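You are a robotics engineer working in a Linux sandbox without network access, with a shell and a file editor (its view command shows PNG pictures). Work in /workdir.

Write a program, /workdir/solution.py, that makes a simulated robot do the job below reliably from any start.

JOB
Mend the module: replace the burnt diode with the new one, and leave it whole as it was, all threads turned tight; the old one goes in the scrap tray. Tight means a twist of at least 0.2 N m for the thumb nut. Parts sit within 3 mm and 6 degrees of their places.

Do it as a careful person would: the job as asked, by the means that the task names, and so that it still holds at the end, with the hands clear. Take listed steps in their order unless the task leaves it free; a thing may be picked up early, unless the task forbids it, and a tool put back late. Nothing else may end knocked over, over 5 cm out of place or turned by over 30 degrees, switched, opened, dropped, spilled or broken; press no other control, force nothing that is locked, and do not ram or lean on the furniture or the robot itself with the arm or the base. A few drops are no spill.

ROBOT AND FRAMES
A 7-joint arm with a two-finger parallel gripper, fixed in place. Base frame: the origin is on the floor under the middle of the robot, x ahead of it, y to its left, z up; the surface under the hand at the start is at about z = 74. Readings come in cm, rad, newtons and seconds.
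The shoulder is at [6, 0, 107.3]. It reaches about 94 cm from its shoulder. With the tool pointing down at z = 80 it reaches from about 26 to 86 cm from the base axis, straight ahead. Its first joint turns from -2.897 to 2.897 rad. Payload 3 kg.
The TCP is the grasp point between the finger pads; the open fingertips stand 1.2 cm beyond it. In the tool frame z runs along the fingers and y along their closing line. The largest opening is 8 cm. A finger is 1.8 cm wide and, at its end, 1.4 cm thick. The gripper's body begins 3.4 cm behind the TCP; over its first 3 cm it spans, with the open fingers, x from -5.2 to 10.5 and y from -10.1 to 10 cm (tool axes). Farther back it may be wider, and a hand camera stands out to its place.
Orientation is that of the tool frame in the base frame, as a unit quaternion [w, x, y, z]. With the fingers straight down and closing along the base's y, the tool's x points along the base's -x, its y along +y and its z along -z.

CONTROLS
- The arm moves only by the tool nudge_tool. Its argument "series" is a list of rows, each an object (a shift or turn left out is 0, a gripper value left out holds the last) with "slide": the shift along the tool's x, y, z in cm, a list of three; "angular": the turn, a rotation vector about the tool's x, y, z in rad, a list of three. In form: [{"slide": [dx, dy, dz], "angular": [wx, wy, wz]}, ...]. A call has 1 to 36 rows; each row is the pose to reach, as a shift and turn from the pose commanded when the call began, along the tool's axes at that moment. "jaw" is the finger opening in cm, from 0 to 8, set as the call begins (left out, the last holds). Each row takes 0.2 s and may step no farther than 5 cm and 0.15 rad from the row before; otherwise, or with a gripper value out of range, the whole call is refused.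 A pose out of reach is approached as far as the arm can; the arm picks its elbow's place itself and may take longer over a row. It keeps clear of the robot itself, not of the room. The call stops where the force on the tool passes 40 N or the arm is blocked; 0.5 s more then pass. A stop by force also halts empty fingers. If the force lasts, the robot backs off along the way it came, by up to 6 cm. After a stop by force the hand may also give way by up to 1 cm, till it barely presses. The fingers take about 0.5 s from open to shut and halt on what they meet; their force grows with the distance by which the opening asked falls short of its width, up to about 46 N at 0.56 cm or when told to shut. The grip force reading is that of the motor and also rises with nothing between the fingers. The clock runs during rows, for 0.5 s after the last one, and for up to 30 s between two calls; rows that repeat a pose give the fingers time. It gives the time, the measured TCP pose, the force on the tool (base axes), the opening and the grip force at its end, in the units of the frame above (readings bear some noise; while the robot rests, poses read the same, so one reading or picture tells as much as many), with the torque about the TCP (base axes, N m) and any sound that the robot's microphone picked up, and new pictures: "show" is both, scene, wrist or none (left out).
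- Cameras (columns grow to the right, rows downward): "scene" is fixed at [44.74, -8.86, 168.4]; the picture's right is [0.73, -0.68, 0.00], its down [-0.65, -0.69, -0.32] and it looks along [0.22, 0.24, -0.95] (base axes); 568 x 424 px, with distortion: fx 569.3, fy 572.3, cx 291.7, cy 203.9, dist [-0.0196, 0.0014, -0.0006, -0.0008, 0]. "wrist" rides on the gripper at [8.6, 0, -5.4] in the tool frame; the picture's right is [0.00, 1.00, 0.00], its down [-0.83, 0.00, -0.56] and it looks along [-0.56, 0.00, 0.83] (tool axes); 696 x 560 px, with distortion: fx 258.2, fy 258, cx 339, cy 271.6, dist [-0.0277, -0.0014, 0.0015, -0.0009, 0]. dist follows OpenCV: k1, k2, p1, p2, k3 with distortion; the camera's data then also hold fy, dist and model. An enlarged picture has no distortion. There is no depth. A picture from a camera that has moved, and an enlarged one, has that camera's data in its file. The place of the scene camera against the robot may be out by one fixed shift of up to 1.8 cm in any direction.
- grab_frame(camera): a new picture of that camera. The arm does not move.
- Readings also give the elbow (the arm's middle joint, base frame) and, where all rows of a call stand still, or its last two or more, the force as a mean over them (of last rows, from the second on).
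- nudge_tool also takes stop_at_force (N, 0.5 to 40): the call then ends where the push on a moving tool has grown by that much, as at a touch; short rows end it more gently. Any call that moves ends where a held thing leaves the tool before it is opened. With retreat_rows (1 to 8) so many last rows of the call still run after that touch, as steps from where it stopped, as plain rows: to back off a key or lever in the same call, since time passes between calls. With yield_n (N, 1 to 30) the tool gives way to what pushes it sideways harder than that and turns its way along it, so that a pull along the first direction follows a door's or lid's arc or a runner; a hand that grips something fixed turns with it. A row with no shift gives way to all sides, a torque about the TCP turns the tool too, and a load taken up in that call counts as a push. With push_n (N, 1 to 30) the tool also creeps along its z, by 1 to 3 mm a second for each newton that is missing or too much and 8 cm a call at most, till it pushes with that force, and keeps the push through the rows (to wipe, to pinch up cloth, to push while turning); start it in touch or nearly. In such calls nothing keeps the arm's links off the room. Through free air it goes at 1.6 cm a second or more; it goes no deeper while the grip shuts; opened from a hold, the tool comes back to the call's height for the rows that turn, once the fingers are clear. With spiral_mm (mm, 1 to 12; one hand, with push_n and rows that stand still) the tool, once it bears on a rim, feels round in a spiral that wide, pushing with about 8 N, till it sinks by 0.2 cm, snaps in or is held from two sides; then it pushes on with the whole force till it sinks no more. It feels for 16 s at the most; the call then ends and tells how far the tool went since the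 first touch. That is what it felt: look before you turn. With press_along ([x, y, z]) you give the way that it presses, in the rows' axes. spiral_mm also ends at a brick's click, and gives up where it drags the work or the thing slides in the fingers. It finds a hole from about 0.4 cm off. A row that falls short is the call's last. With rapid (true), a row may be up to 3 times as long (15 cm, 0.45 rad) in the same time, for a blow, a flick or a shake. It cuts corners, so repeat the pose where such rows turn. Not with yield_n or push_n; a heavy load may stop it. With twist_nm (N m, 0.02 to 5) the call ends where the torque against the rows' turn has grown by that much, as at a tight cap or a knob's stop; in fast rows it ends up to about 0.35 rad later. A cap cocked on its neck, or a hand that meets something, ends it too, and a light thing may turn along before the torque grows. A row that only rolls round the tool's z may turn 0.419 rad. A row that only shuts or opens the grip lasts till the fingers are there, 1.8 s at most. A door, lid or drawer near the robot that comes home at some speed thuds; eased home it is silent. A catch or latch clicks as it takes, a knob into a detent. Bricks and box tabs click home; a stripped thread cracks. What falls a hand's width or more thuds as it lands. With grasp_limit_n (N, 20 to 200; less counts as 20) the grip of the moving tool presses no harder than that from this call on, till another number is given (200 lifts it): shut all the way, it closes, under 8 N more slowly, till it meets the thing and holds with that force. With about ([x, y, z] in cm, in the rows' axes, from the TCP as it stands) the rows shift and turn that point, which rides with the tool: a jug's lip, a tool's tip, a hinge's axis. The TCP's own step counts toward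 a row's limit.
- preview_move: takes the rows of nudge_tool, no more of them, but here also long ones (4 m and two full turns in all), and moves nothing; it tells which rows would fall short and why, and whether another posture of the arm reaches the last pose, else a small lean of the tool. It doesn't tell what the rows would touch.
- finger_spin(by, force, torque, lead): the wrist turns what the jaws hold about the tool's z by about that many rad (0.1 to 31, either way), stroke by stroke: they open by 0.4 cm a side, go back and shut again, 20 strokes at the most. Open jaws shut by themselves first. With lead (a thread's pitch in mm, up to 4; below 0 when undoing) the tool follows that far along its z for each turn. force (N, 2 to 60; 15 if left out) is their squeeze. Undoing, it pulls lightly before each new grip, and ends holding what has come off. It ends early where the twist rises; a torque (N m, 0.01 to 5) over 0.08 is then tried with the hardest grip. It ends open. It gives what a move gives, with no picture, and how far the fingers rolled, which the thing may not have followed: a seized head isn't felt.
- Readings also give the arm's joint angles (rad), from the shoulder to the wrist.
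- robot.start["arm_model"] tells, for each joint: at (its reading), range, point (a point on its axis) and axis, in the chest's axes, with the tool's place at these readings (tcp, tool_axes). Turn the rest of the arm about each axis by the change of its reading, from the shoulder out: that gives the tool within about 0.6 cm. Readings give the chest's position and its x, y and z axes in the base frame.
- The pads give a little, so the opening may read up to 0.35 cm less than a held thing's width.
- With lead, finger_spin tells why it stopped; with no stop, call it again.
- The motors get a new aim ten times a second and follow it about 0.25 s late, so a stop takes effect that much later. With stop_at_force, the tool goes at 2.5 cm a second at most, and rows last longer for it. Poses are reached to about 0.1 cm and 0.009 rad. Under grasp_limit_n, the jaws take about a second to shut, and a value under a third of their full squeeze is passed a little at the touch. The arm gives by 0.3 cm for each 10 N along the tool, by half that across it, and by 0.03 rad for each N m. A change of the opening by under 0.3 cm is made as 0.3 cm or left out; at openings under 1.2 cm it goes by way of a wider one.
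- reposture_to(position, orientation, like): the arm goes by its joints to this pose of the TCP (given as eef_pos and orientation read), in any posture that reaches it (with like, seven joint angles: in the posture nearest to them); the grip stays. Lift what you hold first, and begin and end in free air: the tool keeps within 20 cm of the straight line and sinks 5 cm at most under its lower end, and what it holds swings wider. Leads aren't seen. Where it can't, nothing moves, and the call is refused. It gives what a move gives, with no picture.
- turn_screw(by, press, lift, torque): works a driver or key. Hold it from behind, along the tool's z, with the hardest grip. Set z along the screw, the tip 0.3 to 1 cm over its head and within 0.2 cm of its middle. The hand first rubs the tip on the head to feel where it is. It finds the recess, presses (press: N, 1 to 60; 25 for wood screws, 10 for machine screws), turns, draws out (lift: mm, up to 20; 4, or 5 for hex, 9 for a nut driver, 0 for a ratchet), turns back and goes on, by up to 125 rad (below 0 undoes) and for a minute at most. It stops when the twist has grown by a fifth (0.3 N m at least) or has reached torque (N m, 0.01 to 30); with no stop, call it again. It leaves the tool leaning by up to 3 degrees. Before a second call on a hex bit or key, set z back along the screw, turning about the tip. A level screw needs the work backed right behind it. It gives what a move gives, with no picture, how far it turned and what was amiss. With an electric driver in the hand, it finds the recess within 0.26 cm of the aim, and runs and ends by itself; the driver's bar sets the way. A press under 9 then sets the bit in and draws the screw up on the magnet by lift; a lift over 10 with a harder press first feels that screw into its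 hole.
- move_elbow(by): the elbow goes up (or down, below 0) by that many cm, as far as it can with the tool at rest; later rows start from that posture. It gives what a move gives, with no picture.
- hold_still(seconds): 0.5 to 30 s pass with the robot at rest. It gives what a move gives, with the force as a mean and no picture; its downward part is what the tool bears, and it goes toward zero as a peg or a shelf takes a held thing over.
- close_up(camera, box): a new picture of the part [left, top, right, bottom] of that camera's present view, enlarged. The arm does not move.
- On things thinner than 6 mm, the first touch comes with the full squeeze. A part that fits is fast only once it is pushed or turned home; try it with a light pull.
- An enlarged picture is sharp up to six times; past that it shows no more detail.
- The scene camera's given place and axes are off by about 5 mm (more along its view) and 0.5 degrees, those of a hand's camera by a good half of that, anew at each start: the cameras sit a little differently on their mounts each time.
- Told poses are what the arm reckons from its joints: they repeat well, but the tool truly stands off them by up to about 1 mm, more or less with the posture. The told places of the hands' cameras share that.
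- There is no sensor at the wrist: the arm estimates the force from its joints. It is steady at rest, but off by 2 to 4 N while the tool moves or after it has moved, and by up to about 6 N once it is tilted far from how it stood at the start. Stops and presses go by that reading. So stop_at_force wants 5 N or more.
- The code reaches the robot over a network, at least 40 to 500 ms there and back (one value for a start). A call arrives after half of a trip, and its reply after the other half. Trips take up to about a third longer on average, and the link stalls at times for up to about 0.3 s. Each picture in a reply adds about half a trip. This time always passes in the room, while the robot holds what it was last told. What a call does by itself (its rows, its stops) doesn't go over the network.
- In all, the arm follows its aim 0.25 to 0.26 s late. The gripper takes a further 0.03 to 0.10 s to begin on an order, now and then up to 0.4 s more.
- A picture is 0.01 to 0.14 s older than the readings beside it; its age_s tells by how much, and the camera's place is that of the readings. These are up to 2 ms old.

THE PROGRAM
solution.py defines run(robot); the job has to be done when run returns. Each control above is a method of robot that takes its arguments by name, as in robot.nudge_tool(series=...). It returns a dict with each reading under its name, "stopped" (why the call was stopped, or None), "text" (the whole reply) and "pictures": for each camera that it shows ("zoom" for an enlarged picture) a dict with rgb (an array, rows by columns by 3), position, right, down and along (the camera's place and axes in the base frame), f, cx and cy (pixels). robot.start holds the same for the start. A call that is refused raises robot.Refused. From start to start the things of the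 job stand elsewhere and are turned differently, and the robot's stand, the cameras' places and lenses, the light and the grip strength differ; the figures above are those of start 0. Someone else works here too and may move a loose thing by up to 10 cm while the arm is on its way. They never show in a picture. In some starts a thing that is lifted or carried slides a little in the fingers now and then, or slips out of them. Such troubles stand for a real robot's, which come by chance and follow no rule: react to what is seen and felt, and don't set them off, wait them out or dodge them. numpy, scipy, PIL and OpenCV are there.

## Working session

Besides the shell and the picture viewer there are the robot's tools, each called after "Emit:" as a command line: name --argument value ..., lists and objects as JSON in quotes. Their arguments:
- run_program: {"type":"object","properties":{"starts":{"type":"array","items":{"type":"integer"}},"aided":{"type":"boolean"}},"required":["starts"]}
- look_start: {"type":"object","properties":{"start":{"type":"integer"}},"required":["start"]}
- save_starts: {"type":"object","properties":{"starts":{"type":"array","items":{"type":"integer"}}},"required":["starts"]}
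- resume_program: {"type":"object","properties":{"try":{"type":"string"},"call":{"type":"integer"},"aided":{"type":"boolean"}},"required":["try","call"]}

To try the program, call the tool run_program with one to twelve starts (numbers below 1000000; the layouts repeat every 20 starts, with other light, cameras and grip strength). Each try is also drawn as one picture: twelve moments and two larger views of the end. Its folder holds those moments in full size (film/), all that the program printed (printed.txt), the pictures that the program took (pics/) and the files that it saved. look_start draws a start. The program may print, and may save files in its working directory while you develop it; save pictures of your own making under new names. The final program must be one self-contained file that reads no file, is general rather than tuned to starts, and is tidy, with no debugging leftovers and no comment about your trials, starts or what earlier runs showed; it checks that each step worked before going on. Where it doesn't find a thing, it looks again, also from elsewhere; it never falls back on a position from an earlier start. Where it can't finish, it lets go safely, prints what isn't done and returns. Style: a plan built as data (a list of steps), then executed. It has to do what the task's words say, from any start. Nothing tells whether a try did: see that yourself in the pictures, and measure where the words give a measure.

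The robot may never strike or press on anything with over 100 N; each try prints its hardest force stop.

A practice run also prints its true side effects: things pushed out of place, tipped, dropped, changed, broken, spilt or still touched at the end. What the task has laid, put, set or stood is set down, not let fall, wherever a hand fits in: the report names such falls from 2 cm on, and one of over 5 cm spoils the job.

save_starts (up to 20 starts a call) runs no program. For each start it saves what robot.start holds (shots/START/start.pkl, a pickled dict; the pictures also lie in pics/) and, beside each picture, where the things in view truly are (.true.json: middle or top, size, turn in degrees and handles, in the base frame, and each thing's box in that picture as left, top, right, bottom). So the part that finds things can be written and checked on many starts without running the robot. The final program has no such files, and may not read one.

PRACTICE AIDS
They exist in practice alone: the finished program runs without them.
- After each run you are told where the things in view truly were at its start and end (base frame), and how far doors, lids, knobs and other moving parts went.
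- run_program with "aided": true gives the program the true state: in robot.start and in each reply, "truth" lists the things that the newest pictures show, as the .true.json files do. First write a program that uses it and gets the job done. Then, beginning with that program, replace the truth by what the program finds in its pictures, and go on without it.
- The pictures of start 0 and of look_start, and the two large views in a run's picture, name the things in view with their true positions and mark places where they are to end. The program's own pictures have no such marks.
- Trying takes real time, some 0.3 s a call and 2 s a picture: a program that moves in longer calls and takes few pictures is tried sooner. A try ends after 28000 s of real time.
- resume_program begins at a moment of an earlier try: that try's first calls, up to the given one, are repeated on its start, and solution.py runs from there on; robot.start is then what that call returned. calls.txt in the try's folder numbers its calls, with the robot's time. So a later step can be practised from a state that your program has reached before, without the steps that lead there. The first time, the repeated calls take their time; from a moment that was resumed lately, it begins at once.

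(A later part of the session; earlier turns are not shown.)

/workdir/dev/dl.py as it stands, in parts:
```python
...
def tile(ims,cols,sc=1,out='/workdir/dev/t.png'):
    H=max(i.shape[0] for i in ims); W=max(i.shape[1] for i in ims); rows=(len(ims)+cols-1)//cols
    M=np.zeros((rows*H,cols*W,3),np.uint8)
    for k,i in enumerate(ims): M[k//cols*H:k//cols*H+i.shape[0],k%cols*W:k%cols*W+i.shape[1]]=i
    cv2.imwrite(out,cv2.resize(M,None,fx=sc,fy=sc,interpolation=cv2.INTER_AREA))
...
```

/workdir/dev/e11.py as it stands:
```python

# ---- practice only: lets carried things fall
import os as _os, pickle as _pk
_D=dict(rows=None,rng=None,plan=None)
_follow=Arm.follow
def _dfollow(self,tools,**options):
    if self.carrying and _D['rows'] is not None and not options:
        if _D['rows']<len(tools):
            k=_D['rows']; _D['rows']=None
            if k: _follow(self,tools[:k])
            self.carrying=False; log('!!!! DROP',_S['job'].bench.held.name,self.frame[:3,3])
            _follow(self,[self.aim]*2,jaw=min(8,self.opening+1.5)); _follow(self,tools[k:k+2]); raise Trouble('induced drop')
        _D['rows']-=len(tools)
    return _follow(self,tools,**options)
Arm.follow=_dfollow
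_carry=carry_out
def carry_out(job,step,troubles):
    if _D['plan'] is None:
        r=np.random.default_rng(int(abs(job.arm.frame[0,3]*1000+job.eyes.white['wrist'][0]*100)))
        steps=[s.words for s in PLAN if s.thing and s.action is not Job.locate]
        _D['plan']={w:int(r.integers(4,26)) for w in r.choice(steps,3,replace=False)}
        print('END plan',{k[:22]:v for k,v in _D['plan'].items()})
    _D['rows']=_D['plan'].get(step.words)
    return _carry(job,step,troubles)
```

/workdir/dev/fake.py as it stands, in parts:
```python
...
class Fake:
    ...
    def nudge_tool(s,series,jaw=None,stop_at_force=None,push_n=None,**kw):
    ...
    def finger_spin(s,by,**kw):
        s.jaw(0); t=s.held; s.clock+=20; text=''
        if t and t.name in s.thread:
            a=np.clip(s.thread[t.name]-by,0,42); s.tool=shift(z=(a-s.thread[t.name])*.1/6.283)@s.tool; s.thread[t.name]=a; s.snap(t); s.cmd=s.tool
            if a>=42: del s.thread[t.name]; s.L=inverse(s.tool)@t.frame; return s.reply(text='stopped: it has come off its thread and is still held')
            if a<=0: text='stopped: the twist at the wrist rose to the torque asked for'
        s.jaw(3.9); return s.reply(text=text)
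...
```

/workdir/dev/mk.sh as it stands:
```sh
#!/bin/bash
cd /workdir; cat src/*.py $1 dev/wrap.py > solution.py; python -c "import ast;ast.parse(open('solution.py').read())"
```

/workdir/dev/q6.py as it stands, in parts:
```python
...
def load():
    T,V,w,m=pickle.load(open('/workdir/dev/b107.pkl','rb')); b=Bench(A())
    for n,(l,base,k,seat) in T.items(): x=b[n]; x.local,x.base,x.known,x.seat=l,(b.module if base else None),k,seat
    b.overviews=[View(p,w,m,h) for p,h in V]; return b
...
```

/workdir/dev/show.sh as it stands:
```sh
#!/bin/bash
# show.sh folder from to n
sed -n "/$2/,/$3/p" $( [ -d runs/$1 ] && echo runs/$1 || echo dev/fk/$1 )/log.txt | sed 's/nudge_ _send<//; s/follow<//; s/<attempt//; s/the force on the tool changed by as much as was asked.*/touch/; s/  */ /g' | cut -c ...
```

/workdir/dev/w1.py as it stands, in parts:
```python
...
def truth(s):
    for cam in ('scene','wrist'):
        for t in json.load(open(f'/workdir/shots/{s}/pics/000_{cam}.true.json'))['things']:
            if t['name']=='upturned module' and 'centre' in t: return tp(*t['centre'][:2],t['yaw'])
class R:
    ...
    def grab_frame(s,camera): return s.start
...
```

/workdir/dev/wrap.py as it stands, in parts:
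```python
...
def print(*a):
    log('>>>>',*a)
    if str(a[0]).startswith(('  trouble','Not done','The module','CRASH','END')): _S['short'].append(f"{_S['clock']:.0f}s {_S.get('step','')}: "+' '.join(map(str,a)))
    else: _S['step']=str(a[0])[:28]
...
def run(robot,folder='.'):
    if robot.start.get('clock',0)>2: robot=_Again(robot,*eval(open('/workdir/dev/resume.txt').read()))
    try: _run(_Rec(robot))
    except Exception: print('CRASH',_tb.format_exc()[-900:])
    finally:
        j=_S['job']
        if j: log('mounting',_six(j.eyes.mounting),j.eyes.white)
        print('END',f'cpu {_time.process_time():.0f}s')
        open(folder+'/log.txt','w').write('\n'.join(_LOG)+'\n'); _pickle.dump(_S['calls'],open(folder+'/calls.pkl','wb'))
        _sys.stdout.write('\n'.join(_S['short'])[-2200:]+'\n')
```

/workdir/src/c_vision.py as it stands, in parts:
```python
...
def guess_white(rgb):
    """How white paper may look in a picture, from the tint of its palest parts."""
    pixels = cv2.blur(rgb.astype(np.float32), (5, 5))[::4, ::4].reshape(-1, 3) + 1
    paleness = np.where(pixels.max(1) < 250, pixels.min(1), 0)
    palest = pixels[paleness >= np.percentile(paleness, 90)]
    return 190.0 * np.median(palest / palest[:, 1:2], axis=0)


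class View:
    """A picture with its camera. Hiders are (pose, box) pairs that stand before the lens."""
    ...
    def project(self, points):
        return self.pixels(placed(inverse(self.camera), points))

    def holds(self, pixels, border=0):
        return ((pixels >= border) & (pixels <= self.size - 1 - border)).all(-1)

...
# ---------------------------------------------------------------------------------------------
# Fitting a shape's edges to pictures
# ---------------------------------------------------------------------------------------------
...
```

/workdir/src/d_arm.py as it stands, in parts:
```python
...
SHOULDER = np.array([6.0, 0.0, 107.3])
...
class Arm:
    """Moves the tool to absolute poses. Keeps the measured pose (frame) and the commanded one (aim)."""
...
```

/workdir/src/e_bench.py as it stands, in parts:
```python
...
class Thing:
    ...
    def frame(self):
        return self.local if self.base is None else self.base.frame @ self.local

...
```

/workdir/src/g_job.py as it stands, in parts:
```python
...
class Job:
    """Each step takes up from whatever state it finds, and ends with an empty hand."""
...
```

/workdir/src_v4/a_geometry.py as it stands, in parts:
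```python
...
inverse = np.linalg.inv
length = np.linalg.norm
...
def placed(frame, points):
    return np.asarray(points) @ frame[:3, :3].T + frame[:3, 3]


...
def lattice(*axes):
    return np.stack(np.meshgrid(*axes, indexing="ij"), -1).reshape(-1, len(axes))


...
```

```bash
cd /workdir/dev; cat > w4.py <<'EOF'
from w1 import *
ims=[]
for s in range(20):
    acc=[]
    for t in (s,1000+s,1020+s,1040+s):
        d=pickle.load(open(f'/workdir/shots/{t}/start.pkl','rb')); M=truth(s)
        v=View(d['pictures']['scene'],guess_white(d['pictures']['scene']['rgb']))
        g=lattice(np.arange(60,-60,-.5),np.arange(-70,90,.5),[0.])[:,[1,0,2]]
        px=v.project(placed(M,g)); ok=v.holds(px); c,r=np.clip(np.rint(px).astype(int),0,v.size-1).T
        im=np.where(ok[:,None],v.rgb[r,c],np.nan).reshape(240,320,3); acc.append(im)
    import warnings; warnings.simplefilter('ignore')
    im=np.nan_to_num(np.nanmedian(acc,0)).clip(0,255).astype(np.uint8)[...,::-1].copy()
    cv2.rectangle(im,(40,44),(240,172),(0,0,255),1); cv2.putText(im,str(s),(5,20),0,.6,(0,255,0),2)
    p=placed(inverse(M),SHOULDER); cv2.circle(im,(int((p[0]+70)*2),int((60-p[1])*2)),4,(0,255,0),-1)
    ims.append(im)
tile(ims,5,0.95)
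EOF
python w4.py; cd ..; dev/show.sh 028_start127 "take off the second" "take off the lid" 30 200
```

```text
[ 171.6 #77] >>>> take off the second thumb nut
[ 175.5 #78] _dfollow 16 {'jaw': 8.0} [61.11 19.3 85.98] F [-0.1, 0.3, -0.6] w 8.0 0.0 q7 -1.0
[ 175.5 #79] fit inspect<unscrew<take_off_nut pic [25] share 0.87 change [-0.04 0.01 0. 0. 0. 0.2 ] 0.1s
[ 175.5 #79] put module inspect<unscrew<take_off_nut [ 61.04 19.34 74. -0. -0. -92.24] err [-0.06 -0.06 0.05] yaw -0.2 tilt 0
[ 180.9 #80] _dfollow 23 {'jaw': 3.92} [60.9 14.33 84.95] F [0.6, -0.2, -0.9] w 3.88 0.1 q7 1.456
[ 181.8 #81] _dfollow 2 {} [60.9 14.33 84.94] F [0.7, -0.2, -0.9] w 3.88 0.1 q7 1.456
[ 185.0 #82] _dfollow 13 {'stop_at_force': 6.0} [60.83 14.37 80.91] F [0.8, 0.2, 1.2] w 3.88 0.1 q7 1.443
[ 188.4 #83] stroke<turn 13 {'jaw': 0} [60.78 14.43 81.05] F [-3.5, -0.8, 2.0] w 2.6 42.3 q7 -2.583
[ 191.8 #84] stroke<swing_back 13 {'jaw': 3.92} [60.84 14.39 81.05] F [0.9, 1.0, -0.3] w 3.92 0.0 q7 1.468
[ 195.4 #85] stroke<turn 13 {'jaw': 2.3} [60.73 14.41 81.13] F [-4.8, 1.6, 3.2] w 2.6 24.9 q7 -2.581
[ 199.2 #86] stroke<swing_back 13 {'jaw': 3.92} [60.8 14.29 81.08] F [0.4, 0.1, -0.1] w 3.88 0.0 q7 1.454
[ 202.5 #87] stroke<turn 13 {'jaw': 2.3} [60.73 14.43 81.19] F [-3.9, -0.1, -0.2] w 2.52 19.3 q7 -2.59
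[ 205.9 #88] stroke<swing_back 13 {'jaw': 3.92} [60.88 14.35 81.14] F [0.1, 0.5, -0.6] w 3.92 0.0 q7 1.457
[ 209.3 #89] stroke<turn 13 {'jaw': 2.3} [60.77 14.43 81.26] F [-2.8, 1.8, 0.0] w 2.64 25.1 q7 -2.594
[ 212.7 #90] stroke<swing_back 13 {'jaw': 3.92} [60.87 14.4 81.23] F [1.0, 0.6, -0.3] w 3.92 0.0 q7 1.473
[ 216.2 #91] stroke<turn 13 {'jaw': 2.3} [60.8 14.43 81.32] F [-1.8, 3.7, -0.3] w 2.6 24.8 q7 -2.587
[ 219.4 #92] stroke<swing_back 13 {'jaw': 3.92} [60.86 14.35 81.34] F [0.1, 0.6, -0.1] w 3.92 0.1 q7 1.454
[ 223.0 #93] stroke<turn 13 {'jaw': 2.3} [60.78 14.4 81.44] F [-1.7, 1.9, 0.7] w 2.52 21.2 q7 -2.581
[ 226.4 #94] stroke<swing_back 13 {'jaw': 3.92} [60.81 14.34 81.39] F [0.2, -0.3, -0.1] w 3.92 0.0 q7 1.454
[ 229.9 #95] stroke<turn 13 {'jaw': 2.3} [60.8 14.39 81.5 ] F [-3.2, 0.1, -0.5] w 2.64 25.5 q7 -2.595
[ 233.1 #96] stroke<swing_back 13 {'jaw': 3.92} [60.86 14.35 81.49] F [-0.4, 0.1, -0.1] w 3.92 0.0 q7 1.463
[ 236.7 #97] stroke<turn 13 {'jaw': 2.3} [60.79 14.4 81.55] F [-3.4, 0.5, 0.0] w 2.64 24.8 q7 -2.599
[ 240.1 #98] stroke<swing_back 13 {'jaw': 3.92} [60.88 14.38 81.52] F [-0.3, 0.8, -1.1] w 3.92 0.0 q7 1.466
[ 241.2 #99] _dfollow 2 {} [60.87 14.37 81.5 ] F [0.3, -0.5, -1.0] w 3.92 0.0 q7 1.452
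[ 296.8 #100] finger spin_fingers<unscrew<take_off_nut 0 {'by': -10, 'force': 30, 'lead': -1.0} [60.88 14.39 81.73] F [0.4, 0.9, -0.8] w 3.96 0.1 q7 0.916 fingers rolled: -9.983 strokes: 6
[ 299.0 #101] _dfollow 8 {} [60.84 14.32 81.56] F [0.9, -0.2, 0.3] w 3.96 0.0 q7 1.421
[ 344.6 #102] finger spin_fingers<unscrew<take_off_nut 0 {'by': -10, 'force': 30, 'lead': -1.0} [60.62 14.4 81.95] F [0.4, 1.1, 0.3] w 4.12 0.1 q7 -1.845 fingers rolled: -10.001 strokes: 5
[ 349.6 #103] _dfollow 22 {} [60.75 14.37 81.65] F [0.1, 0.2, 0.3] w 4.12 0.0 q7 0.686
[ 351.8 #104] _dfollow 8 {} [60.87 14.33 81.55] F [0.3, 0.5, 1.2] w 4.12 0.1 q7 1.41
[ 397.7 #105] finger spin_fingers<unscrew<take_off_nut 0 {'by': -10, 'force': 30, 'lead': -1.0} [60.74 14.29 81.88] F [0.5, 1.0, -1.2] w 4.04 0.0 q7 -1.848 fingers rolled: -10.001 strokes: 5
```

View /workdir/dev/t.png

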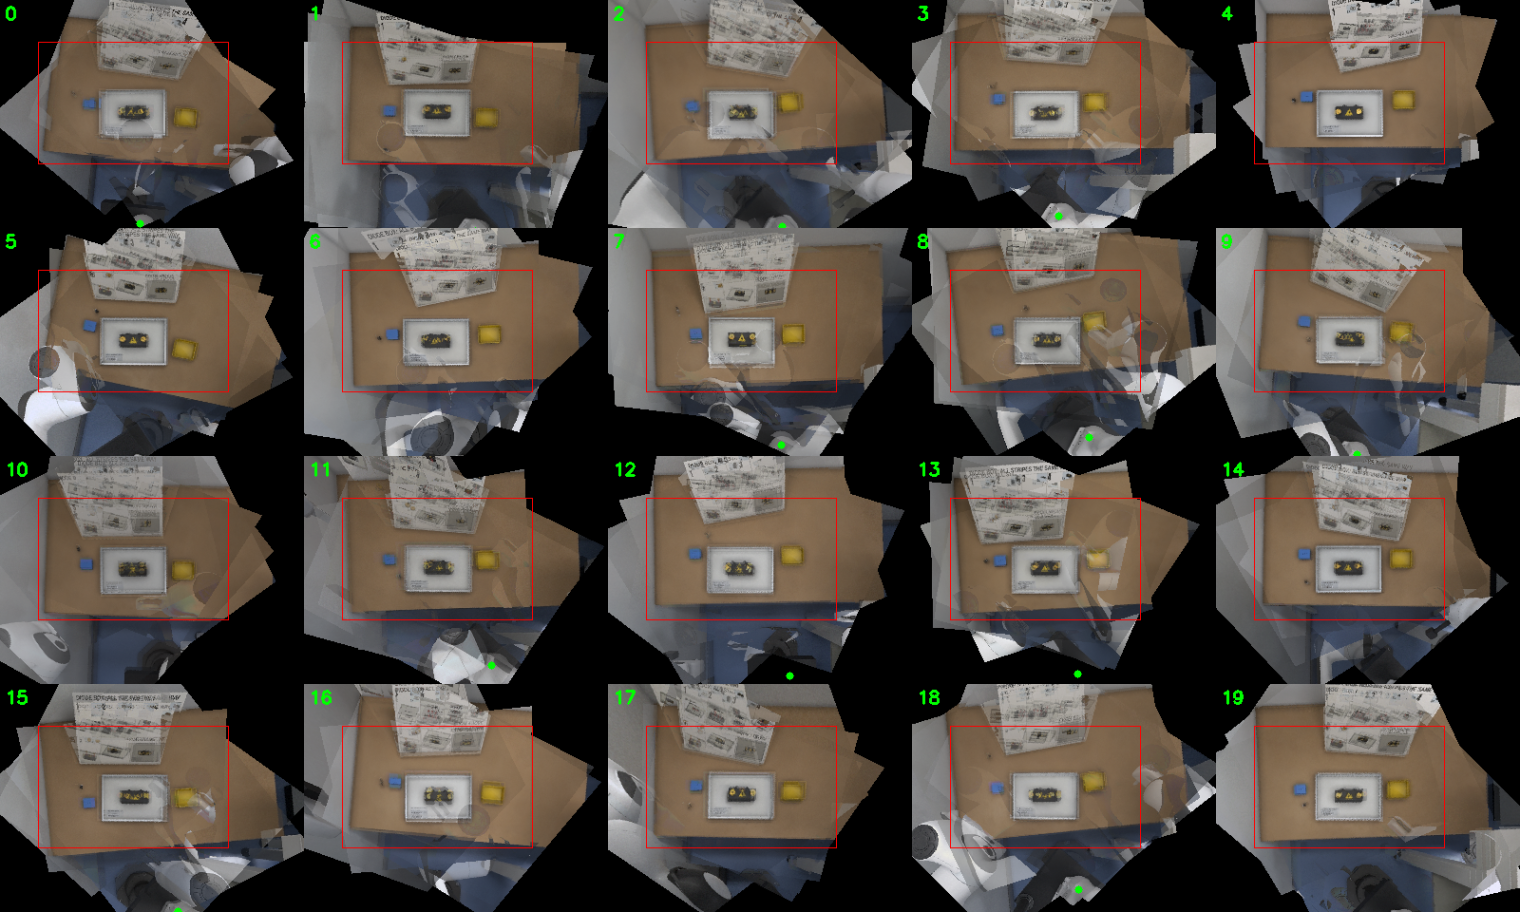

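```bash
cd /workdir; ls runs/028_start127/film | tr '\n' ' '; python - <<'EOF'
import pickle,numpy as np
for run in ('028_start127',):
    c=pickle.load(open(f'/workdir/runs/{run}/calls.pkl','rb'))
    for n in list(range(32,38))+list(range(82,115)):
        nm,kw,r=c[n]
        if 'wrist_torque' in r and (kw.get('jaw',9)<3 or nm=='finger_spin'): print(n,nm[:6],kw.get('jaw'),r['wrist_torque'],r['wrist_force'],r['joint angles'],r.get('sound',''),r['text'].split('\n')[-1][:60] if 'sound' in r['text'] or 'hear' in r['text'] else '')
    print(c[100][2]['text'])
EOF
grep -c "finger spin_fingers<unscrew" runs/02[1-8]*/log.txt | awk -F: '{print $2}' | sort | uniq -c; grep "finger spin_fingers<unscrew" runs/02[1-8]*/log.txt | grep -v "come off" | sed 's/  */ /g' | cut -c1-220 | head -20
```

```text
00_0s.png 01_22s.png 02_42s.png 03_68s.png 04_96s.png 05_134s.png 06_160s.png 07_203s.png 08_345s.png 09_551s.png 10_632s.png 11_761s.png 32 nudge_ 0 [0.06, -0.1, 0.24] [-2.9, -0.2, 3.1] [-0.236, 0.712, 0.665, 1.963, -0.674, 0.707, -2.656]  
34 nudge_ 2.3 [0.04, -0.05, 0.2] [-3.5, 0.7, 0.5] [-0.248, 0.714, 0.675, 1.967, -0.686, 0.702, -2.651]  
36 nudge_ 2.3 [-0.05, -0.02, 0.15] [-3.3, -0.1, 0.3] [-0.25, 0.712, 0.679, 1.969, -0.691, 0.707, -2.649]  
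83 nudge_ 0 [0.13, -0.1, 0.11] [-3.5, -0.8, 2.0] [-0.511, 0.67, 0.75, 2.101, -0.763, 0.665, -2.583]  
85 nudge_ 2.3 [-0.05, -0.16, -0.02] [-4.8, 1.6, 3.2] [-0.518, 0.668, 0.757, 2.103, -0.766, 0.667, -2.581]  
87 nudge_ 2.3 [-0.04, -0.02, 0.03] [-3.9, -0.1, -0.2] [-0.506, 0.66, 0.744, 2.105, -0.747, 0.663, -2.59]  
89 nudge_ 2.3 [-0.02, 0.08, 0.01] [-2.8, 1.8, 0.0] [-0.517, 0.667, 0.756, 2.101, -0.752, 0.67, -2.594]  
91 nudge_ 2.3 [-0.11, 0.09, 0.04] [-1.8, 3.7, -0.3] [-0.524, 0.668, 0.763, 2.101, -0.759, 0.672, -2.587]  
93 nudge_ 2.3 [0.0, 0.07, 0.17] [-1.7, 1.9, 0.7] [-0.527, 0.667, 0.766, 2.103, -0.764, 0.674, -2.581]  
95 nudge_ 2.3 [0.09, -0.05, 0.24] [-3.2, 0.1, -0.5] [-0.513, 0.656, 0.752, 2.105, -0.744, 0.668, -2.595]  
97 nudge_ 2.3 [0.14, 0.05, 0.02] [-3.4, 0.5, 0.0] [-0.517, 0.656, 0.757, 2.105, -0.744, 0.668, -2.599]  
100 finger None [-0.06, -0.07, 0.19] [0.4, 0.9, -0.8] [0.284, 0.475, -0.028, 2.145, 0.04, 0.529, 0.916]  
102 finger None [0.1, -0.11, 0.13] [0.4, 1.1, 0.3] [-0.293, 0.543, 0.532, 2.135, -0.494, 0.593, -1.845]  
105 finger None [-0.13, 0.1, -0.02] [0.5, 1.0, -1.2] [-0.283, 0.539, 0.517, 2.138, -0.49, 0.578, -1.848]  
108 finger None [0.07, -0.03, 0.19] [0.4, 0.2, -0.2] [-0.271, 0.532, 0.506, 2.142, -0.492, 0.572, -1.847]  
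111 finger None [-0.12, -0.05, 0.06] [0.1, 0.8, 0.2] [-0.272, 0.541, 0.51, 2.131, -0.482, 0.579, -1.854]  
114 finger None [-0.09, -0.08, 0.02] [0.0, 0.1, -0.9] [-0.574, 0.656, 0.806, 2.124, -0.768, 0.681, -3.379]  
clock: 296.8
eef_pos: [60.88, 14.39, 81.73]
orientation: [-0.004, 0.339, 0.941, 0.001]
wrist_force: [0.4, 0.9, -0.8]
mean force: [0.38, 0.9, -0.78]
wrist_torque: [-0.06, -0.07, 0.19]
grip_width: 3.96
finger_force: 0.1
joint angles: [0.284, 0.475, -0.028, 2.145, 0.04, 0.529, 0.916]
elbow: [26.88, 5.9, 131.7]
chest position: [-0.01, -0.0, 107.31]
chest axes: [[1.0, 0.0, 0.0], [0.0, 1.0, 0.0], [0.0, 0.0, 1.0]]
fingers rolled: -9.983
strokes: 6
      1 0
     36 2
      2 3
      1 7
runs/023_start122/log.txt:[ 174.0 #49] finger spin_fingers<unscrew<take_off_nut 0 {'by': -10, 'force': 30, 'lead': -1.0} [33.25 59.19 81.79] F [-0.7, 0.2, 1.0] w 3.99 0.0 q7 -1.335 fingers rolled: -8.954 strokes: 8 stopp
runs/028_start118/log.txt:[ 316.1 #89] finger spin_fingers<unscrew<take_off_nut 0 {'by': -10, 'force': 30, 'lead': -1.0} [35.33 40.26 81.77] F [-1.1, -1.6, 0.9] w 3.99 0.1 q7 1.073 fingers rolled: -9.983 strokes: 6
runs/028_start127/log.txt:[ 296.8 #100] finger spin_fingers<unscrew<take_off_nut 0 {'by': -10, 'force': 30, 'lead': -1.0} [60.88 14.39 81.73] F [0.4, 0.9, -0.8] w 3.96 0.1 q7 0.916 fingers rolled: -9.983 strokes: 6
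runs/028_start127/log.txt:[ 344.6 #102] finger spin_fingers<unscrew<take_off_nut 0 {'by': -10, 'force': 30, 'lead': -1.0} [60.62 14.4 81.95] F [0.4, 1.1, 0.3] w 4.12 0.1 q7 -1.845 fingers rolled: -10.001 strokes: 5
runs/028_start127/log.txt:[ 397.7 #105] finger spin_fingers<unscrew<take_off_nut 0 {'by': -10, 'force': 30, 'lead': -1.0} [60.74 14.29 81.88] F [0.5, 1.0, -1.2] w 4.04 0.0 q7 -1.848 fingers rolled: -10.001 strokes: 5
runs/028_start127/log.txt:[ 450.4 #108] finger spin_fingers<unscrew<take_off_nut 0 {'by': -10, 'force': 30, 'lead': -1.0} [60.69 14.3 81.93] F [0.4, 0.2, -0.2] w 4.04 0.1 q7 -1.847 fingers rolled: -10.001 strokes: 5
runs/028_start127/log.txt:[ 503.6 #111] finger spin_fingers<unscrew<take_off_nut 0 {'by': -10, 'force': 30, 'lead': -1.0} [60.87 14.46 81.88] F [0.1, 0.8, 0.2] w 3.96 0.1 q7 -1.854 fingers rolled: -10.001 strokes: 5
```

```bash
cd /workdir; grep "finger spin_fingers<unscrew" runs/023_start122/log.txt runs/028_start118/log.txt | sed 's/  */ /g' | cut -c20-330; python - <<'EOF'
import sys; sys.path.insert(0,'dev')
from dl import *
ims=[cv2.imread(f'/workdir/runs/028_start127/film/{f}') for f in ('06_160s.png','07_203s.png','08_345s.png','09_551s.png')]
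print(ims[0].shape); tile(ims,2,1.0)
EOF
```

```text
og.txt:[ 174.0 #49] finger spin_fingers<unscrew<take_off_nut 0 {'by': -10, 'force': 30, 'lead': -1.0} [33.25 59.19 81.79] F [-0.7, 0.2, 1.0] w 3.99 0.0 q7 -1.335 fingers rolled: -8.954 strokes: 8 stopped: it turns too hard, or the strokes slip, at about 0.69 N m
og.txt:[ 222.0 #52] finger spin_fingers<unscrew<take_off_nut 0 {'by': -10, 'force': 30, 'lead': -1.0} [33.29 58.67 82.24] F [0.8, -0.1, 0.0] w 2.61 27.9 q7 -3.386 fingers rolled: -9.617 strokes: 6 stopped: it has come off its thread and is still held
og.txt:[ 321.1 #84] finger spin_fingers<unscrew<take_off_nut 0 {'by': -10, 'force': 30, 'lead': -1.0} [40.08 51.63 82.1 ] F [0.1, -0.4, -1.1] w 2.63 28.1 q7 -3.344 fingers rolled: -5.411 strokes: 2 stopped: it has come off its thread and is still held
og.txt:[ 160.4 #57] finger spin_fingers<unscrew<take_off_nut 0 {'by': -10, 'force': 30, 'lead': -1.0} [28.91 48.1 82.06] F [-0.2, -0.3, -0.5] w 2.62 26.7 q7 -3.246 fingers rolled: -5.411 strokes: 2 stopped: it has come off its thread and is still held
og.txt:[ 316.1 #89] finger spin_fingers<unscrew<take_off_nut 0 {'by': -10, 'force': 30, 'lead': -1.0} [35.33 40.26 81.77] F [-1.1, -1.6, 0.9] w 3.99 0.1 q7 1.073 fingers rolled: -9.983 strokes: 6
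og.txt:[ 360.7 #91] finger spin_fingers<unscrew<take_off_nut 0 {'by': -10, 'force': 30, 'lead': -1.0} [35.32 40.35 82.22] F [-0.9, -0.1, -0.3] w 2.52 25.0 q7 -3.229 fingers rolled: -8.57 strokes: 6 stopped: it has come off its thread and is still held
(400, 640, 3)
```

View /workdir/dev/t.png

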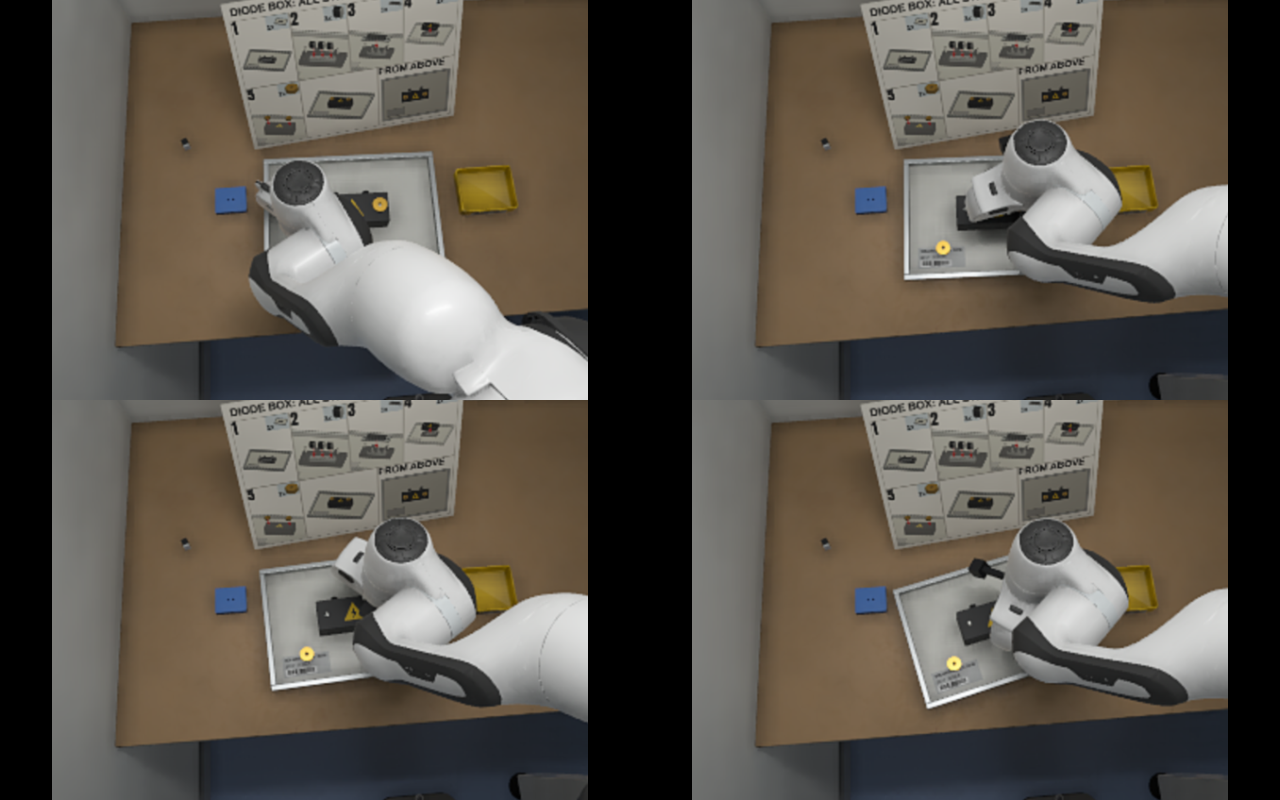

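```bash
cd /workdir; grep -n "" runs/028_start127/calls.txt | sed -n '80,86p' | cut -c1-150; cp dev/e11.py dev/e12.py; cat >> dev/e12.py <<'EOF'
_turn=Job.turn; _spin=Arm.spin_fingers
def _look(job,tag):
    if _S['n']<82: return
    job.eyes.robot.grab_frame(camera='wrist'); T=_S['truth']
    n=min(T.get('thumb nut',[]),key=lambda t:length(np.array(t['centre'])-job.arm.frame[:3,3])); m=T.get('upturned module',[{}])[0]
    print('END',tag,'nut',n['centre'],n['yaw'],n['tilt'],'mod',m.get('centre'),m.get('yaw'),'tool',job.arm.frame[:3,3])
def _t(self,nut,*a):
    _look(self,'pre') if _S['n']==82 else 0
    _turn(self,nut,*a); _look(self,'turn')
def _s(self,**k):
    t=_spin(self,**k); _look(_S['job'],'spin '+t.split('fingers rolled')[1][:22].replace('\n',' '))
    if _S['n']>82 and ('come off' in t or _S['n']>118): raise SystemExit
    return t
Job.turn=_t; Arm.spin_fingers=_s
EOF
echo "'028_start127',82" > dev/resume.txt; sed -i "s/except Exception: print('CRASH'/except BaseException: print('CRASH'/" dev/wrap.py; dev/mk.sh dev/e12.py
```

```text
80:80 180.9 s nudge_tool
81:81 181.8 s nudge_tool
82:82 185.0 s nudge_tool
83:83 188.4 s nudge_tool
84:84 191.8 s nudge_tool
85:85 195.4 s nudge_tool
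86:86 199.2 s nudge_tool
```

Emit:
resume_program --try "028_start127" --call 82 --aided true

```text
start 127: the program ran to its end; ended at 263 s after 28 calls; force stops 0; side effects: jb nut1 is still touched; picture: runs/029_start127/film.png
truly, at the start (base frame, cm): upturned module middle [61.2, 19.4, 77.1], turned -92.0 degrees; diode box lid middle [61.2, 19.4, 77.8], turned -92.0 degrees; diode middle [78.2, 51.6, 75.3], turned -159.0 degrees; thumb nut middle [61.3, 24.4, 80.1], turned -92.0 degrees; thumb nut middle [61.0, 14.4, 80.1], turned -92.0 degrees; scrap tray top [63.8, -7.2, 74.4], turned -90.0 degrees; scrap tray middle [63.8, -7.2, 75.4], turned -90.0 degrees
truly, at the end (base frame, cm): upturned module middle [61.0, 19.4, 77.1], turned -92.0 degrees; heat sink middle [61.0, 19.4, 78.4], turned -92.0 degrees; diode box lid middle [61.0, 19.4, 77.8], turned -92.0 degrees; diode middle [78.2, 51.6, 75.3], turned -159.0 degrees; thumb nut middle [55.1, 29.2, 75.3], turned 108.0 degrees; thumb nut middle [60.8, 14.3, 81.2], turned 166.0 degrees; scrap tray top [63.8, -7.2, 74.4], turned -90.0 degrees; scrap tray middle [63.8, -7.2, 75.4], turned -90.0 degrees; leaflet middle [88.2, 18.0, 87.3], turned -84.0 degrees; diode holder middle [65.8, 42.8, 74.8], turned -90.0 degrees
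.0 tool [60.83 14.37 80.91]
198s take off the second thumb nu: END turn nut [60.8, 14.4, 80.2] 172.0 0 mod [61.0, 19.4, 77.1] -92.0 tool [60.79 14.41 81.04]
206s take off the second thumb nu: END turn nut [60.8, 14.4, 80.3] 77.0 0 mod [61.0, 19.4, 77.1] -92.0 tool [60.73 14.41 81.15]
213s take off the second thumb nu: END turn nut [60.8, 14.4, 80.4] -24.0 0 mod [61.0, 19.4, 77.1] -92.0 tool [60.81 14.39 81.21]
220s take off the second thumb nu: END turn nut [60.8, 14.4, 80.4] -120.0 0 mod [61.0, 19.4, 77.1] -92.0 tool [60.71 14.41 81.25]
228s take off the second thumb nu: END turn nut [60.8, 14.4, 80.5] 145.0 0 mod [61.0, 19.4, 77.1] -92.0 tool [60.77 14.41 81.35]
234s take off the second thumb nu: END turn nut [60.9, 14.4, 80.6] 49.0 0 mod [61.0, 19.4, 77.1] -92.0 tool [60.75 14.42 81.41]
241s take off the second thumb nu: END turn nut [60.9, 14.4, 80.6] -48.0 0 mod [61.0, 19.4, 77.1] -92.0 tool [60.8  14.42 81.5 ]
248s take off the second thumb nu: END turn nut [60.9, 14.4, 80.7] -144.0 0 mod [61.0, 19.4, 77.1] -92.0 tool [60.83 14.38 81.58]
263s take off the second thumb nu: END spin : -5.411 strokes: 2 st nut [60.8, 14.3, 81.2] 166.0 0 mod [61.0, 19.4, 77.1] -92.0 tool [60.78 14.31 82.07]
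263s take off the second thumb nu: CRASH ^^^^^^^^^^^^^^^^^^^
  File "solution.py", line 2148, in carry_out
    return _carry(job,step,troubles)
  File "solution.py", line 2108, in carry_out
    if attempt(step.action, job, *things, *step.settings, troubles=troubles):
       ~~~~~~~^^^^^^^^^^^^^^^^^^^^^^^^^^^^^^^^^^^^^^^^^^^^^^^^^^^^^^^^^^^^^^
  File "solution.py", line 2098, in attempt
    action(*arguments)
    ~~~~~~^^^^^^^^^^^^
  File "solution.py", line 1987, in take_off_nut
    self.unscrew(nut)
    ~~~~~~~~~~~~^^^^^
  File "solution.py", line 1939, in unscrew
    if "come off" in self.arm.spin_fingers(by=-10, force=30, lead=-10 * THREAD_PITCH):
                     ~~~~~~~~~~~~~~~~~~~~~^^^^^^^^^^^^^^^^^^^^^^^^^^^^^^^^^^^^^^^^^^^
  File "solution.py", line 2160, in _s
    if _S['n']>82 and ('come off' in t or _S['n']>118): raise SystemExit
                                                        ^^^^^^^^^^^^^^^^
SystemExit

263s take off the second thumb nu: END cpu 11s
```

```bash
cd /workdir; cat src/*.py > /tmp/base.py; cat > dev/e13.py <<'EOF'
def run(robot):
    def look(tag):
        r=robot.grab_frame(camera='wrist'); T=r['truth']
        for t in T:
            if t['name'] in('thumb nut','upturned module','diode box lid') and 'centre' in t: print(tag,t['name'],t['centre'],t['yaw'],t['tilt'])
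    look('start'); print(robot.start['eef_pos'])
    for k in range(3):
        r=robot.finger_spin(by=-5,force=30,lead=-1.0); print(r['eef_pos'],r['text'].split('fingers rolled')[1].replace('\n',' ')); look(k)
        if 'come off' in r['text']: break
EOF
cp dev/e13.py solution.py
```

```text
(no output)
```

Emit:
resume_program --try "028_start127" --call 99 --aided true

```text
start 127: the program ran to its end; ended at 251 s after 3 calls; force stops 0; side effects: jb nut1 is still touched; picture: runs/030_start127/film.png
truly, at the start (base frame, cm): upturned module middle [61.2, 19.4, 77.1], turned -92.0 degrees; diode box lid middle [61.2, 19.4, 77.8], turned -92.0 degrees; diode middle [78.2, 51.6, 75.3], turned -159.0 degrees; thumb nut middle [61.3, 24.4, 80.1], turned -92.0 degrees; thumb nut middle [61.0, 14.4, 80.1], turned -92.0 degrees; scrap tray top [63.8, -7.2, 74.4], turned -90.0 degrees; scrap tray middle [63.8, -7.2, 75.4], turned -90.0 degrees
truly, at the end (base frame, cm): upturned module middle [61.0, 19.4, 77.1], turned -92.0 degrees; diode box lid middle [61.0, 19.4, 77.8], turned -92.0 degrees; diode middle [78.2, 51.6, 75.3], turned -159.0 degrees; thumb nut middle [55.1, 29.2, 75.3], turned 108.0 degrees; thumb nut middle [60.9, 14.4, 81.3], turned 142.0 degrees; scrap tray top [63.8, -7.2, 74.4], turned -90.0 degrees; scrap tray middle [63.8, -7.2, 75.4], turned -90.0 degrees; leaflet middle [88.2, 18.0, 87.3], turned -84.0 degrees; diode holder middle [65.8, 42.8, 74.8], turned -90.0 degrees
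start upturned module [61.0, 19.4, 77.1] -92.0 0
start diode box lid [61.0, 19.4, 77.8] -92.0 0
start thumb nut [55.1, 29.2, 75.3] 108.0 0
start thumb nut [60.8, 14.4, 80.7] -144.0 0
[60.88, 14.36, 81.5]
[60.81, 14.34, 82.12] : -4.992 strokes: 2 stopped: it has come off its thread and is still held
0 upturned module [61.0, 19.4, 77.1] -92.0 0
0 diode box lid [61.0, 19.4, 77.8] -92.0 0
0 thumb nut [55.1, 29.2, 75.3] 108.0 0
0 thumb nut [60.9, 14.4, 81.3] 142.0 0
```

Emit:
resume_program --try "028_start127" --call 104 --aided true

```text
start 127: the program ran to its end; ended at 458 s after 7 calls; force stops 0; side effects: jb nut1 is still touched; picture: runs/031_start127/film.png
truly, at the start (base frame, cm): upturned module middle [61.2, 19.4, 77.1], turned -92.0 degrees; diode box lid middle [61.2, 19.4, 77.8], turned -92.0 degrees; diode middle [78.2, 51.6, 75.3], turned -159.0 degrees; thumb nut middle [61.3, 24.4, 80.1], turned -92.0 degrees; thumb nut middle [61.0, 14.4, 80.1], turned -92.0 degrees; scrap tray top [63.8, -7.2, 74.4], turned -90.0 degrees; scrap tray middle [63.8, -7.2, 75.4], turned -90.0 degrees
truly, at the end (base frame, cm): upturned module middle [60.3, 19.2, 77.1], turned -85.0 degrees; diode box lid middle [60.3, 19.3, 77.8], turned -85.0 degrees; diode middle [78.2, 51.6, 75.3], turned -159.0 degrees; thumb nut middle [53.5, 28.4, 75.3], turned 114.0 degrees; thumb nut middle [60.7, 14.2, 81.2], turned -109.0 degrees; scrap tray top [63.8, -7.2, 74.4], turned -90.0 degrees; scrap tray middle [63.8, -7.2, 75.4], turned -90.0 degrees; leaflet middle [88.2, 18.0, 87.3], turned -84.0 degrees; diode holder middle [65.8, 42.8, 74.8], turned -90.0 degrees
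start upturned module [60.5, 19.3, 77.1] -87.0 0
start diode box lid [60.5, 19.3, 77.8] -87.0 0
start thumb nut [53.8, 28.6, 75.3] 112.0 0
start thumb nut [60.8, 14.3, 80.7] 174.0 0
[60.87, 14.33, 81.54]
[60.8, 14.26, 81.71] : -5.009 strokes: 3
0 upturned module [60.5, 19.3, 77.1] -85.0 0
0 diode box lid [60.5, 19.3, 77.8] -86.0 0
0 thumb nut [53.7, 28.4, 75.3] 113.0 0
0 thumb nut [60.9, 14.3, 80.7] 175.0 0
[60.76, 14.23, 81.87] : -4.992 strokes: 5
1 upturned module [60.4, 19.2, 77.1] -85.0 0
1 diode box lid [60.4, 19.2, 77.8] -86.0 0
1 thumb nut [53.6, 28.4, 75.3] 114.0 0
1 thumb nut [60.8, 14.2, 80.7] -148.0 0
[60.71, 14.29, 82.42] : -4.259 strokes: 5 stopped: it has come off its thread and is still held
2 upturned module [60.3, 19.2, 77.1] -85.0 0
2 diode box lid [60.3, 19.3, 77.8] -85.0 0
2 thumb nut [53.5, 28.4, 75.3] 114.0 0
2 thumb nut [60.7, 14.2, 81.2] -109.0 0
```

```bash
cd /workdir; cat > solution.py <<'EOF'
def run(robot):
    def look(tag):
        r=robot.grab_frame(camera='wrist'); T=r['truth']
        print(tag,[(t['centre'],t['yaw'],t['tilt']) for t in T if t['name'] in('thumb nut','upturned module') and 'centre' in t and (t['centre'][2]>77)])
    for k in range(2):
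        r=robot.finger_spin(by=-10,force=30,lead=-1.0); print(r['clock'],r['eef_pos'],r['text'].split('fingers rolled')[1].replace('\n',' ')); look(k)
        if 'come off' in r['text']: break
EOF
```

```text
(no output)
```

Emit:
resume_program --try "028_start127" --call 99 --aided true

```text
start 127: the program ran to its end; ended at 343 s after 4 calls; force stops 0; side effects: none; picture: runs/032_start127/film.png
truly, at the start (base frame, cm): upturned module middle [61.2, 19.4, 77.1], turned -92.0 degrees; diode box lid middle [61.2, 19.4, 77.8], turned -92.0 degrees; diode middle [78.2, 51.6, 75.3], turned -159.0 degrees; thumb nut middle [61.3, 24.4, 80.1], turned -92.0 degrees; thumb nut middle [61.0, 14.4, 80.1], turned -92.0 degrees; scrap tray top [63.8, -7.2, 74.4], turned -90.0 degrees; scrap tray middle [63.8, -7.2, 75.4], turned -90.0 degrees
truly, at the end (base frame, cm): upturned module middle [60.9, 19.3, 77.1], turned -90.0 degrees; diode box lid middle [60.9, 19.3, 77.8], turned -90.0 degrees; diode middle [78.2, 51.6, 75.3], turned -159.0 degrees; thumb nut middle [54.8, 29.0, 75.3], turned 109.0 degrees; thumb nut middle [60.9, 14.3, 80.7], turned 170.0 degrees; scrap tray top [63.8, -7.2, 74.4], turned -90.0 degrees; scrap tray middle [63.8, -7.2, 75.4], turned -90.0 degrees; leaflet middle [88.2, 18.0, 87.3], turned -84.0 degrees; diode holder middle [65.8, 42.8, 74.8], turned -90.0 degrees
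296.8 [60.87, 14.41, 81.74] : -9.983 strokes: 6
0 [([61.1, 19.4, 77.1], -91.0, 0), ([60.9, 14.4, 80.7], 169.0, 0)]
343.1 [60.89, 14.3, 82.0] : -10.001 strokes: 5
1 [([60.9, 19.3, 77.1], -90.0, 0), ([60.9, 14.3, 80.7], 170.0, 0)]
```

```bash
cd /workdir; cat > solution.py <<'EOF'
def run(robot):
    def look(tag,r0):
        r=robot.grab_frame(camera='wrist'); T=r['truth']
        print(tag,r0['eef_pos'],r0['wrist_force'],r0['wrist_torque'][2],r0['grip_width'],[(t['centre'],t['yaw'],t['tilt']) for t in T if t['name'] in('thumb nut',) and 'centre' in t and (t['centre'][2]>77)],r0['text'].split('chest axes')[1].split('\n',1)[1:])
    def go(rows,**k): return robot.nudge_tool(series=[{'slide':[0,0,z],'angular':[0,0,a]} for z,a in rows],**k)
    r=robot.finger_spin(by=-2.7,force=30,lead=-1.0); look('spin',r)
    r=go([(0,0.4*k) for k in range(1,8)]); look('back',r)
    r=go([(0,0)]*3,jaw=2.3); look('shut',r)
    for k in range(10):
        r=go([(-0.0064,-0.4)]*2); look(k,r)
    r=go([(-0.1*k,0) for k in range(1,6)],stop_at_force=6); look('pull',r)
EOF
```

```text
(no output)
```

Emit:
resume_program --try "028_start127" --call 99 --aided true

```text
start 127: the program ran to its end; ended at 269 s after 28 calls; force stops 0; side effects: jb nut1 is still touched; picture: runs/033_start127/film.png
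truly, at the start (base frame, cm): upturned module middle [61.2, 19.4, 77.1], turned -92.0 degrees; diode box lid middle [61.2, 19.4, 77.8], turned -92.0 degrees; diode middle [78.2, 51.6, 75.3], turned -159.0 degrees; thumb nut middle [61.3, 24.4, 80.1], turned -92.0 degrees; thumb nut middle [61.0, 14.4, 80.1], turned -92.0 degrees; scrap tray top [63.8, -7.2, 74.4], turned -90.0 degrees; scrap tray middle [63.8, -7.2, 75.4], turned -90.0 degrees
truly, at the end (base frame, cm): upturned module middle [61.0, 19.4, 77.1], turned -91.0 degrees; diode box lid middle [61.0, 19.4, 77.8], turned -92.0 degrees; diode middle [78.2, 51.6, 75.3], turned -159.0 degrees; thumb nut middle [55.0, 29.1, 75.3], turned 108.0 degrees; thumb nut middle [60.9, 14.4, 80.7], turned 13.0 degrees; scrap tray top [63.8, -7.2, 74.4], turned -90.0 degrees; scrap tray middle [63.8, -7.2, 75.4], turned -90.0 degrees; leaflet middle [88.2, 18.0, 87.3], turned -84.0 degrees; diode holder middle [65.8, 42.8, 74.8], turned -90.0 degrees
spin [60.79, 14.4, 81.54] [-0.6, 0.3, 0.3] 0.11 3.92 [([60.8, 14.4, 80.7], 10.0, 0)] ['fingers rolled: -2.705\nstrokes: 2']
back [60.86, 14.42, 81.58] [1.0, 0.5, 0.0] 0.1 3.92 [([60.8, 14.4, 80.7], 10.0, 0)] []
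shut [60.81, 14.41, 81.58] [-0.3, 1.1, 0.1] 0.06 2.64 [([60.9, 14.4, 80.7], 11.0, 0)] []
0 [60.81, 14.41, 81.55] [-0.7, 0.4, 0.1] -0.1 2.56 [([60.9, 14.4, 80.7], 13.0, 0)] []
1 [60.8, 14.38, 81.53] [0.3, 1.3, 1.1] 0.26 2.6 [([60.9, 14.4, 80.7], 13.0, 0)] []
2 [60.86, 14.36, 81.52] [0.5, -0.6, -1.1] -0.05 2.64 [([60.9, 14.4, 80.7], 13.0, 0)] []
3 [60.82, 14.34, 81.52] [-0.7, 0.5, -1.1] -0.06 2.52 [([60.9, 14.4, 80.7], 13.0, 0)] []
4 [60.9, 14.39, 81.59] [3.0, -1.4, -1.2] 0.08 2.64 [([61.0, 14.4, 80.7], 13.0, 0)] []
5 [60.87, 14.34, 81.61] [2.7, -1.8, -1.0] -0.24 2.6 [([60.9, 14.4, 80.7], 13.0, 0)] []
6 [60.86, 14.41, 81.64] [0.8, 0.3, 1.2] 0.06 2.52 [([60.9, 14.4, 80.7], 12.0, 0)] []
7 [60.87, 14.4, 81.66] [0.7, -1.1, 0.7] 0.13 2.64 [([60.9, 14.4, 80.7], 13.0, 0)] []
8 [60.83, 14.4, 81.65] [1.1, -0.2, -0.6] -0.13 2.6 [([60.9, 14.4, 80.7], 14.0, 0)] []
9 [60.79, 14.41, 81.65] [-0.1, 0.1, 0.4] 0.16 2.56 [([60.9, 14.4, 80.7], 13.0, 0)] []
pull [60.79, 14.41, 81.65] [0.7, 0.5, -0.4] 0.16 2.56 [([60.9, 14.4, 80.7], 13.0, 0)] ["stopped in row 4: the force on the tool changed by as much as was asked; the commanded pose now lies on the row's line, as far along as the tool got"]
```

```bash
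cd /workdir; cat > solution.py <<'EOF'
def run(robot):
    def look(tag,r0):
        r=robot.grab_frame(camera='wrist'); T=r['truth']
        print(tag,r0['eef_pos'][2],r0['wrist_force'][2],r0['wrist_torque'][2],[(t['centre'][2],t['yaw']) for t in T if t['name'] in('thumb nut',) and 'centre' in t and (t['centre'][2]>77)],[x[:30] for x in r0['text'].split('chest axes')[1].split('\n',1)[1:]])
    def go(rows,**k): return robot.nudge_tool(series=[{'slide':[0,0,z],'angular':[0,0,a]} for z,a in rows],**k)
    r=robot.finger_spin(by=-2.7,force=30,lead=-1.0); look('spin',r)
    r=go([(0,0.4*k) for k in range(1,4)]); look('back',r)
    r=go([(0,0)]*3,jaw=2.3); look('shut',r)
    for k in range(3):
        r=go([(0.0064,0.4)]*2); look('cw',r)
    for k in range(5):
        r=go([(-0.0064,-0.4)]*2); look('ccw',r)
    r=go([(-0.15,0)]*2); look('pull',r)
    for k in range(4):
        r=go([(-0.0064,-0.4)]*2); look('ccw',r)
    r=go([(-0.1*k,0) for k in range(1,6)],stop_at_force=6); look('pull',r)
EOF
```

```text
(no output)
```

Emit:
resume_program --try "028_start127" --call 99 --aided true

```text
start 127: the program ran to its end; ended at 271 s after 34 calls; force stops 0; side effects: jb nut1 is still touched; picture: runs/034_start127/film.png
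truly, at the start (base frame, cm): upturned module middle [61.2, 19.4, 77.1], turned -92.0 degrees; diode box lid middle [61.2, 19.4, 77.8], turned -92.0 degrees; diode middle [78.2, 51.6, 75.3], turned -159.0 degrees; thumb nut middle [61.3, 24.4, 80.1], turned -92.0 degrees; thumb nut middle [61.0, 14.4, 80.1], turned -92.0 degrees; scrap tray top [63.8, -7.2, 74.4], turned -90.0 degrees; scrap tray middle [63.8, -7.2, 75.4], turned -90.0 degrees
truly, at the end (base frame, cm): upturned module middle [61.0, 19.4, 77.1], turned -92.0 degrees; diode box lid middle [61.0, 19.4, 77.8], turned -92.0 degrees; diode middle [78.2, 51.6, 75.3], turned -159.0 degrees; thumb nut middle [55.1, 29.2, 75.3], turned 108.0 degrees; thumb nut middle [60.9, 14.3, 81.4], turned 150.0 degrees; scrap tray top [63.8, -7.2, 74.4], turned -90.0 degrees; scrap tray middle [63.8, -7.2, 75.4], turned -90.0 degrees; leaflet middle [88.2, 18.0, 87.3], turned -84.0 degrees; diode holder middle [65.8, 42.8, 74.8], turned -90.0 degrees
spin 81.54 0.3 0.11 [(80.7, 10.0)] ['fingers rolled: -2.705\nstrokes']
back 81.61 0.2 0.19 [(80.7, 10.0)] []
shut 81.58 -0.4 0.16 [(80.7, 11.0)] []
cw 81.58 -0.3 0.15 [(80.7, -10.0)] []
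cw 81.57 0.0 0.12 [(80.7, -33.0)] []
cw 81.53 0.3 -0.04 [(80.7, -56.0)] []
ccw 81.54 0.1 0.34 [(80.7, -33.0)] []
ccw 81.55 0.3 0.09 [(80.7, -10.0)] []
ccw 81.57 -0.8 0.14 [(80.7, 13.0)] []
ccw 81.57 0.0 0.06 [(80.7, 36.0)] []
ccw 81.57 -0.5 0.04 [(80.7, 59.0)] []
pull 81.67 -0.7 0.02 [(80.8, 59.0)] []
ccw 81.75 -1.2 0.14 [(80.9, 82.0)] []
ccw 81.7 -1.2 0.1 [(80.9, 105.0)] []
ccw 81.65 -0.2 0.08 [(80.8, 128.0)] []
ccw 81.7 0.8 0.13 [(80.9, 151.0)] []
pull 82.21 -1.0 0.11 [(81.4, 150.0)] []
```

```bash
cd /workdir; cat > solution.py <<'EOF'
def run(robot):
    def look(tag,r0):
        r=robot.grab_frame(camera='wrist'); T=r['truth']
        print(tag,r0['eef_pos'][2],r0['wrist_force'][2],[(t['centre'][2],t['yaw']) for t in T if t['name'] in('thumb nut','upturned module') and 'centre' in t and (t['centre'][2]>77)],[x[:70] for x in r0['text'].split('chest axes')[1].split('\n',1)[1:]])
    def go(rows,**k): return robot.nudge_tool(series=[{'slide':[0,0,z],'angular':[0,0,a]} for z,a in rows],**k)
    if robot.start['clock']>300:
        r=go([(0,-0.4*k) for k in range(1,5)])
        r=go([(0,0.375*k) for k in range(0,5)],jaw=2.3); look('cw',r)
        r=go([(0,0)]*2,jaw=3.92)
    r=robot.finger_spin(by=-5.4,force=30,lead=-3.0); look('spin',r)
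EOF
```

```text
(no output)
```

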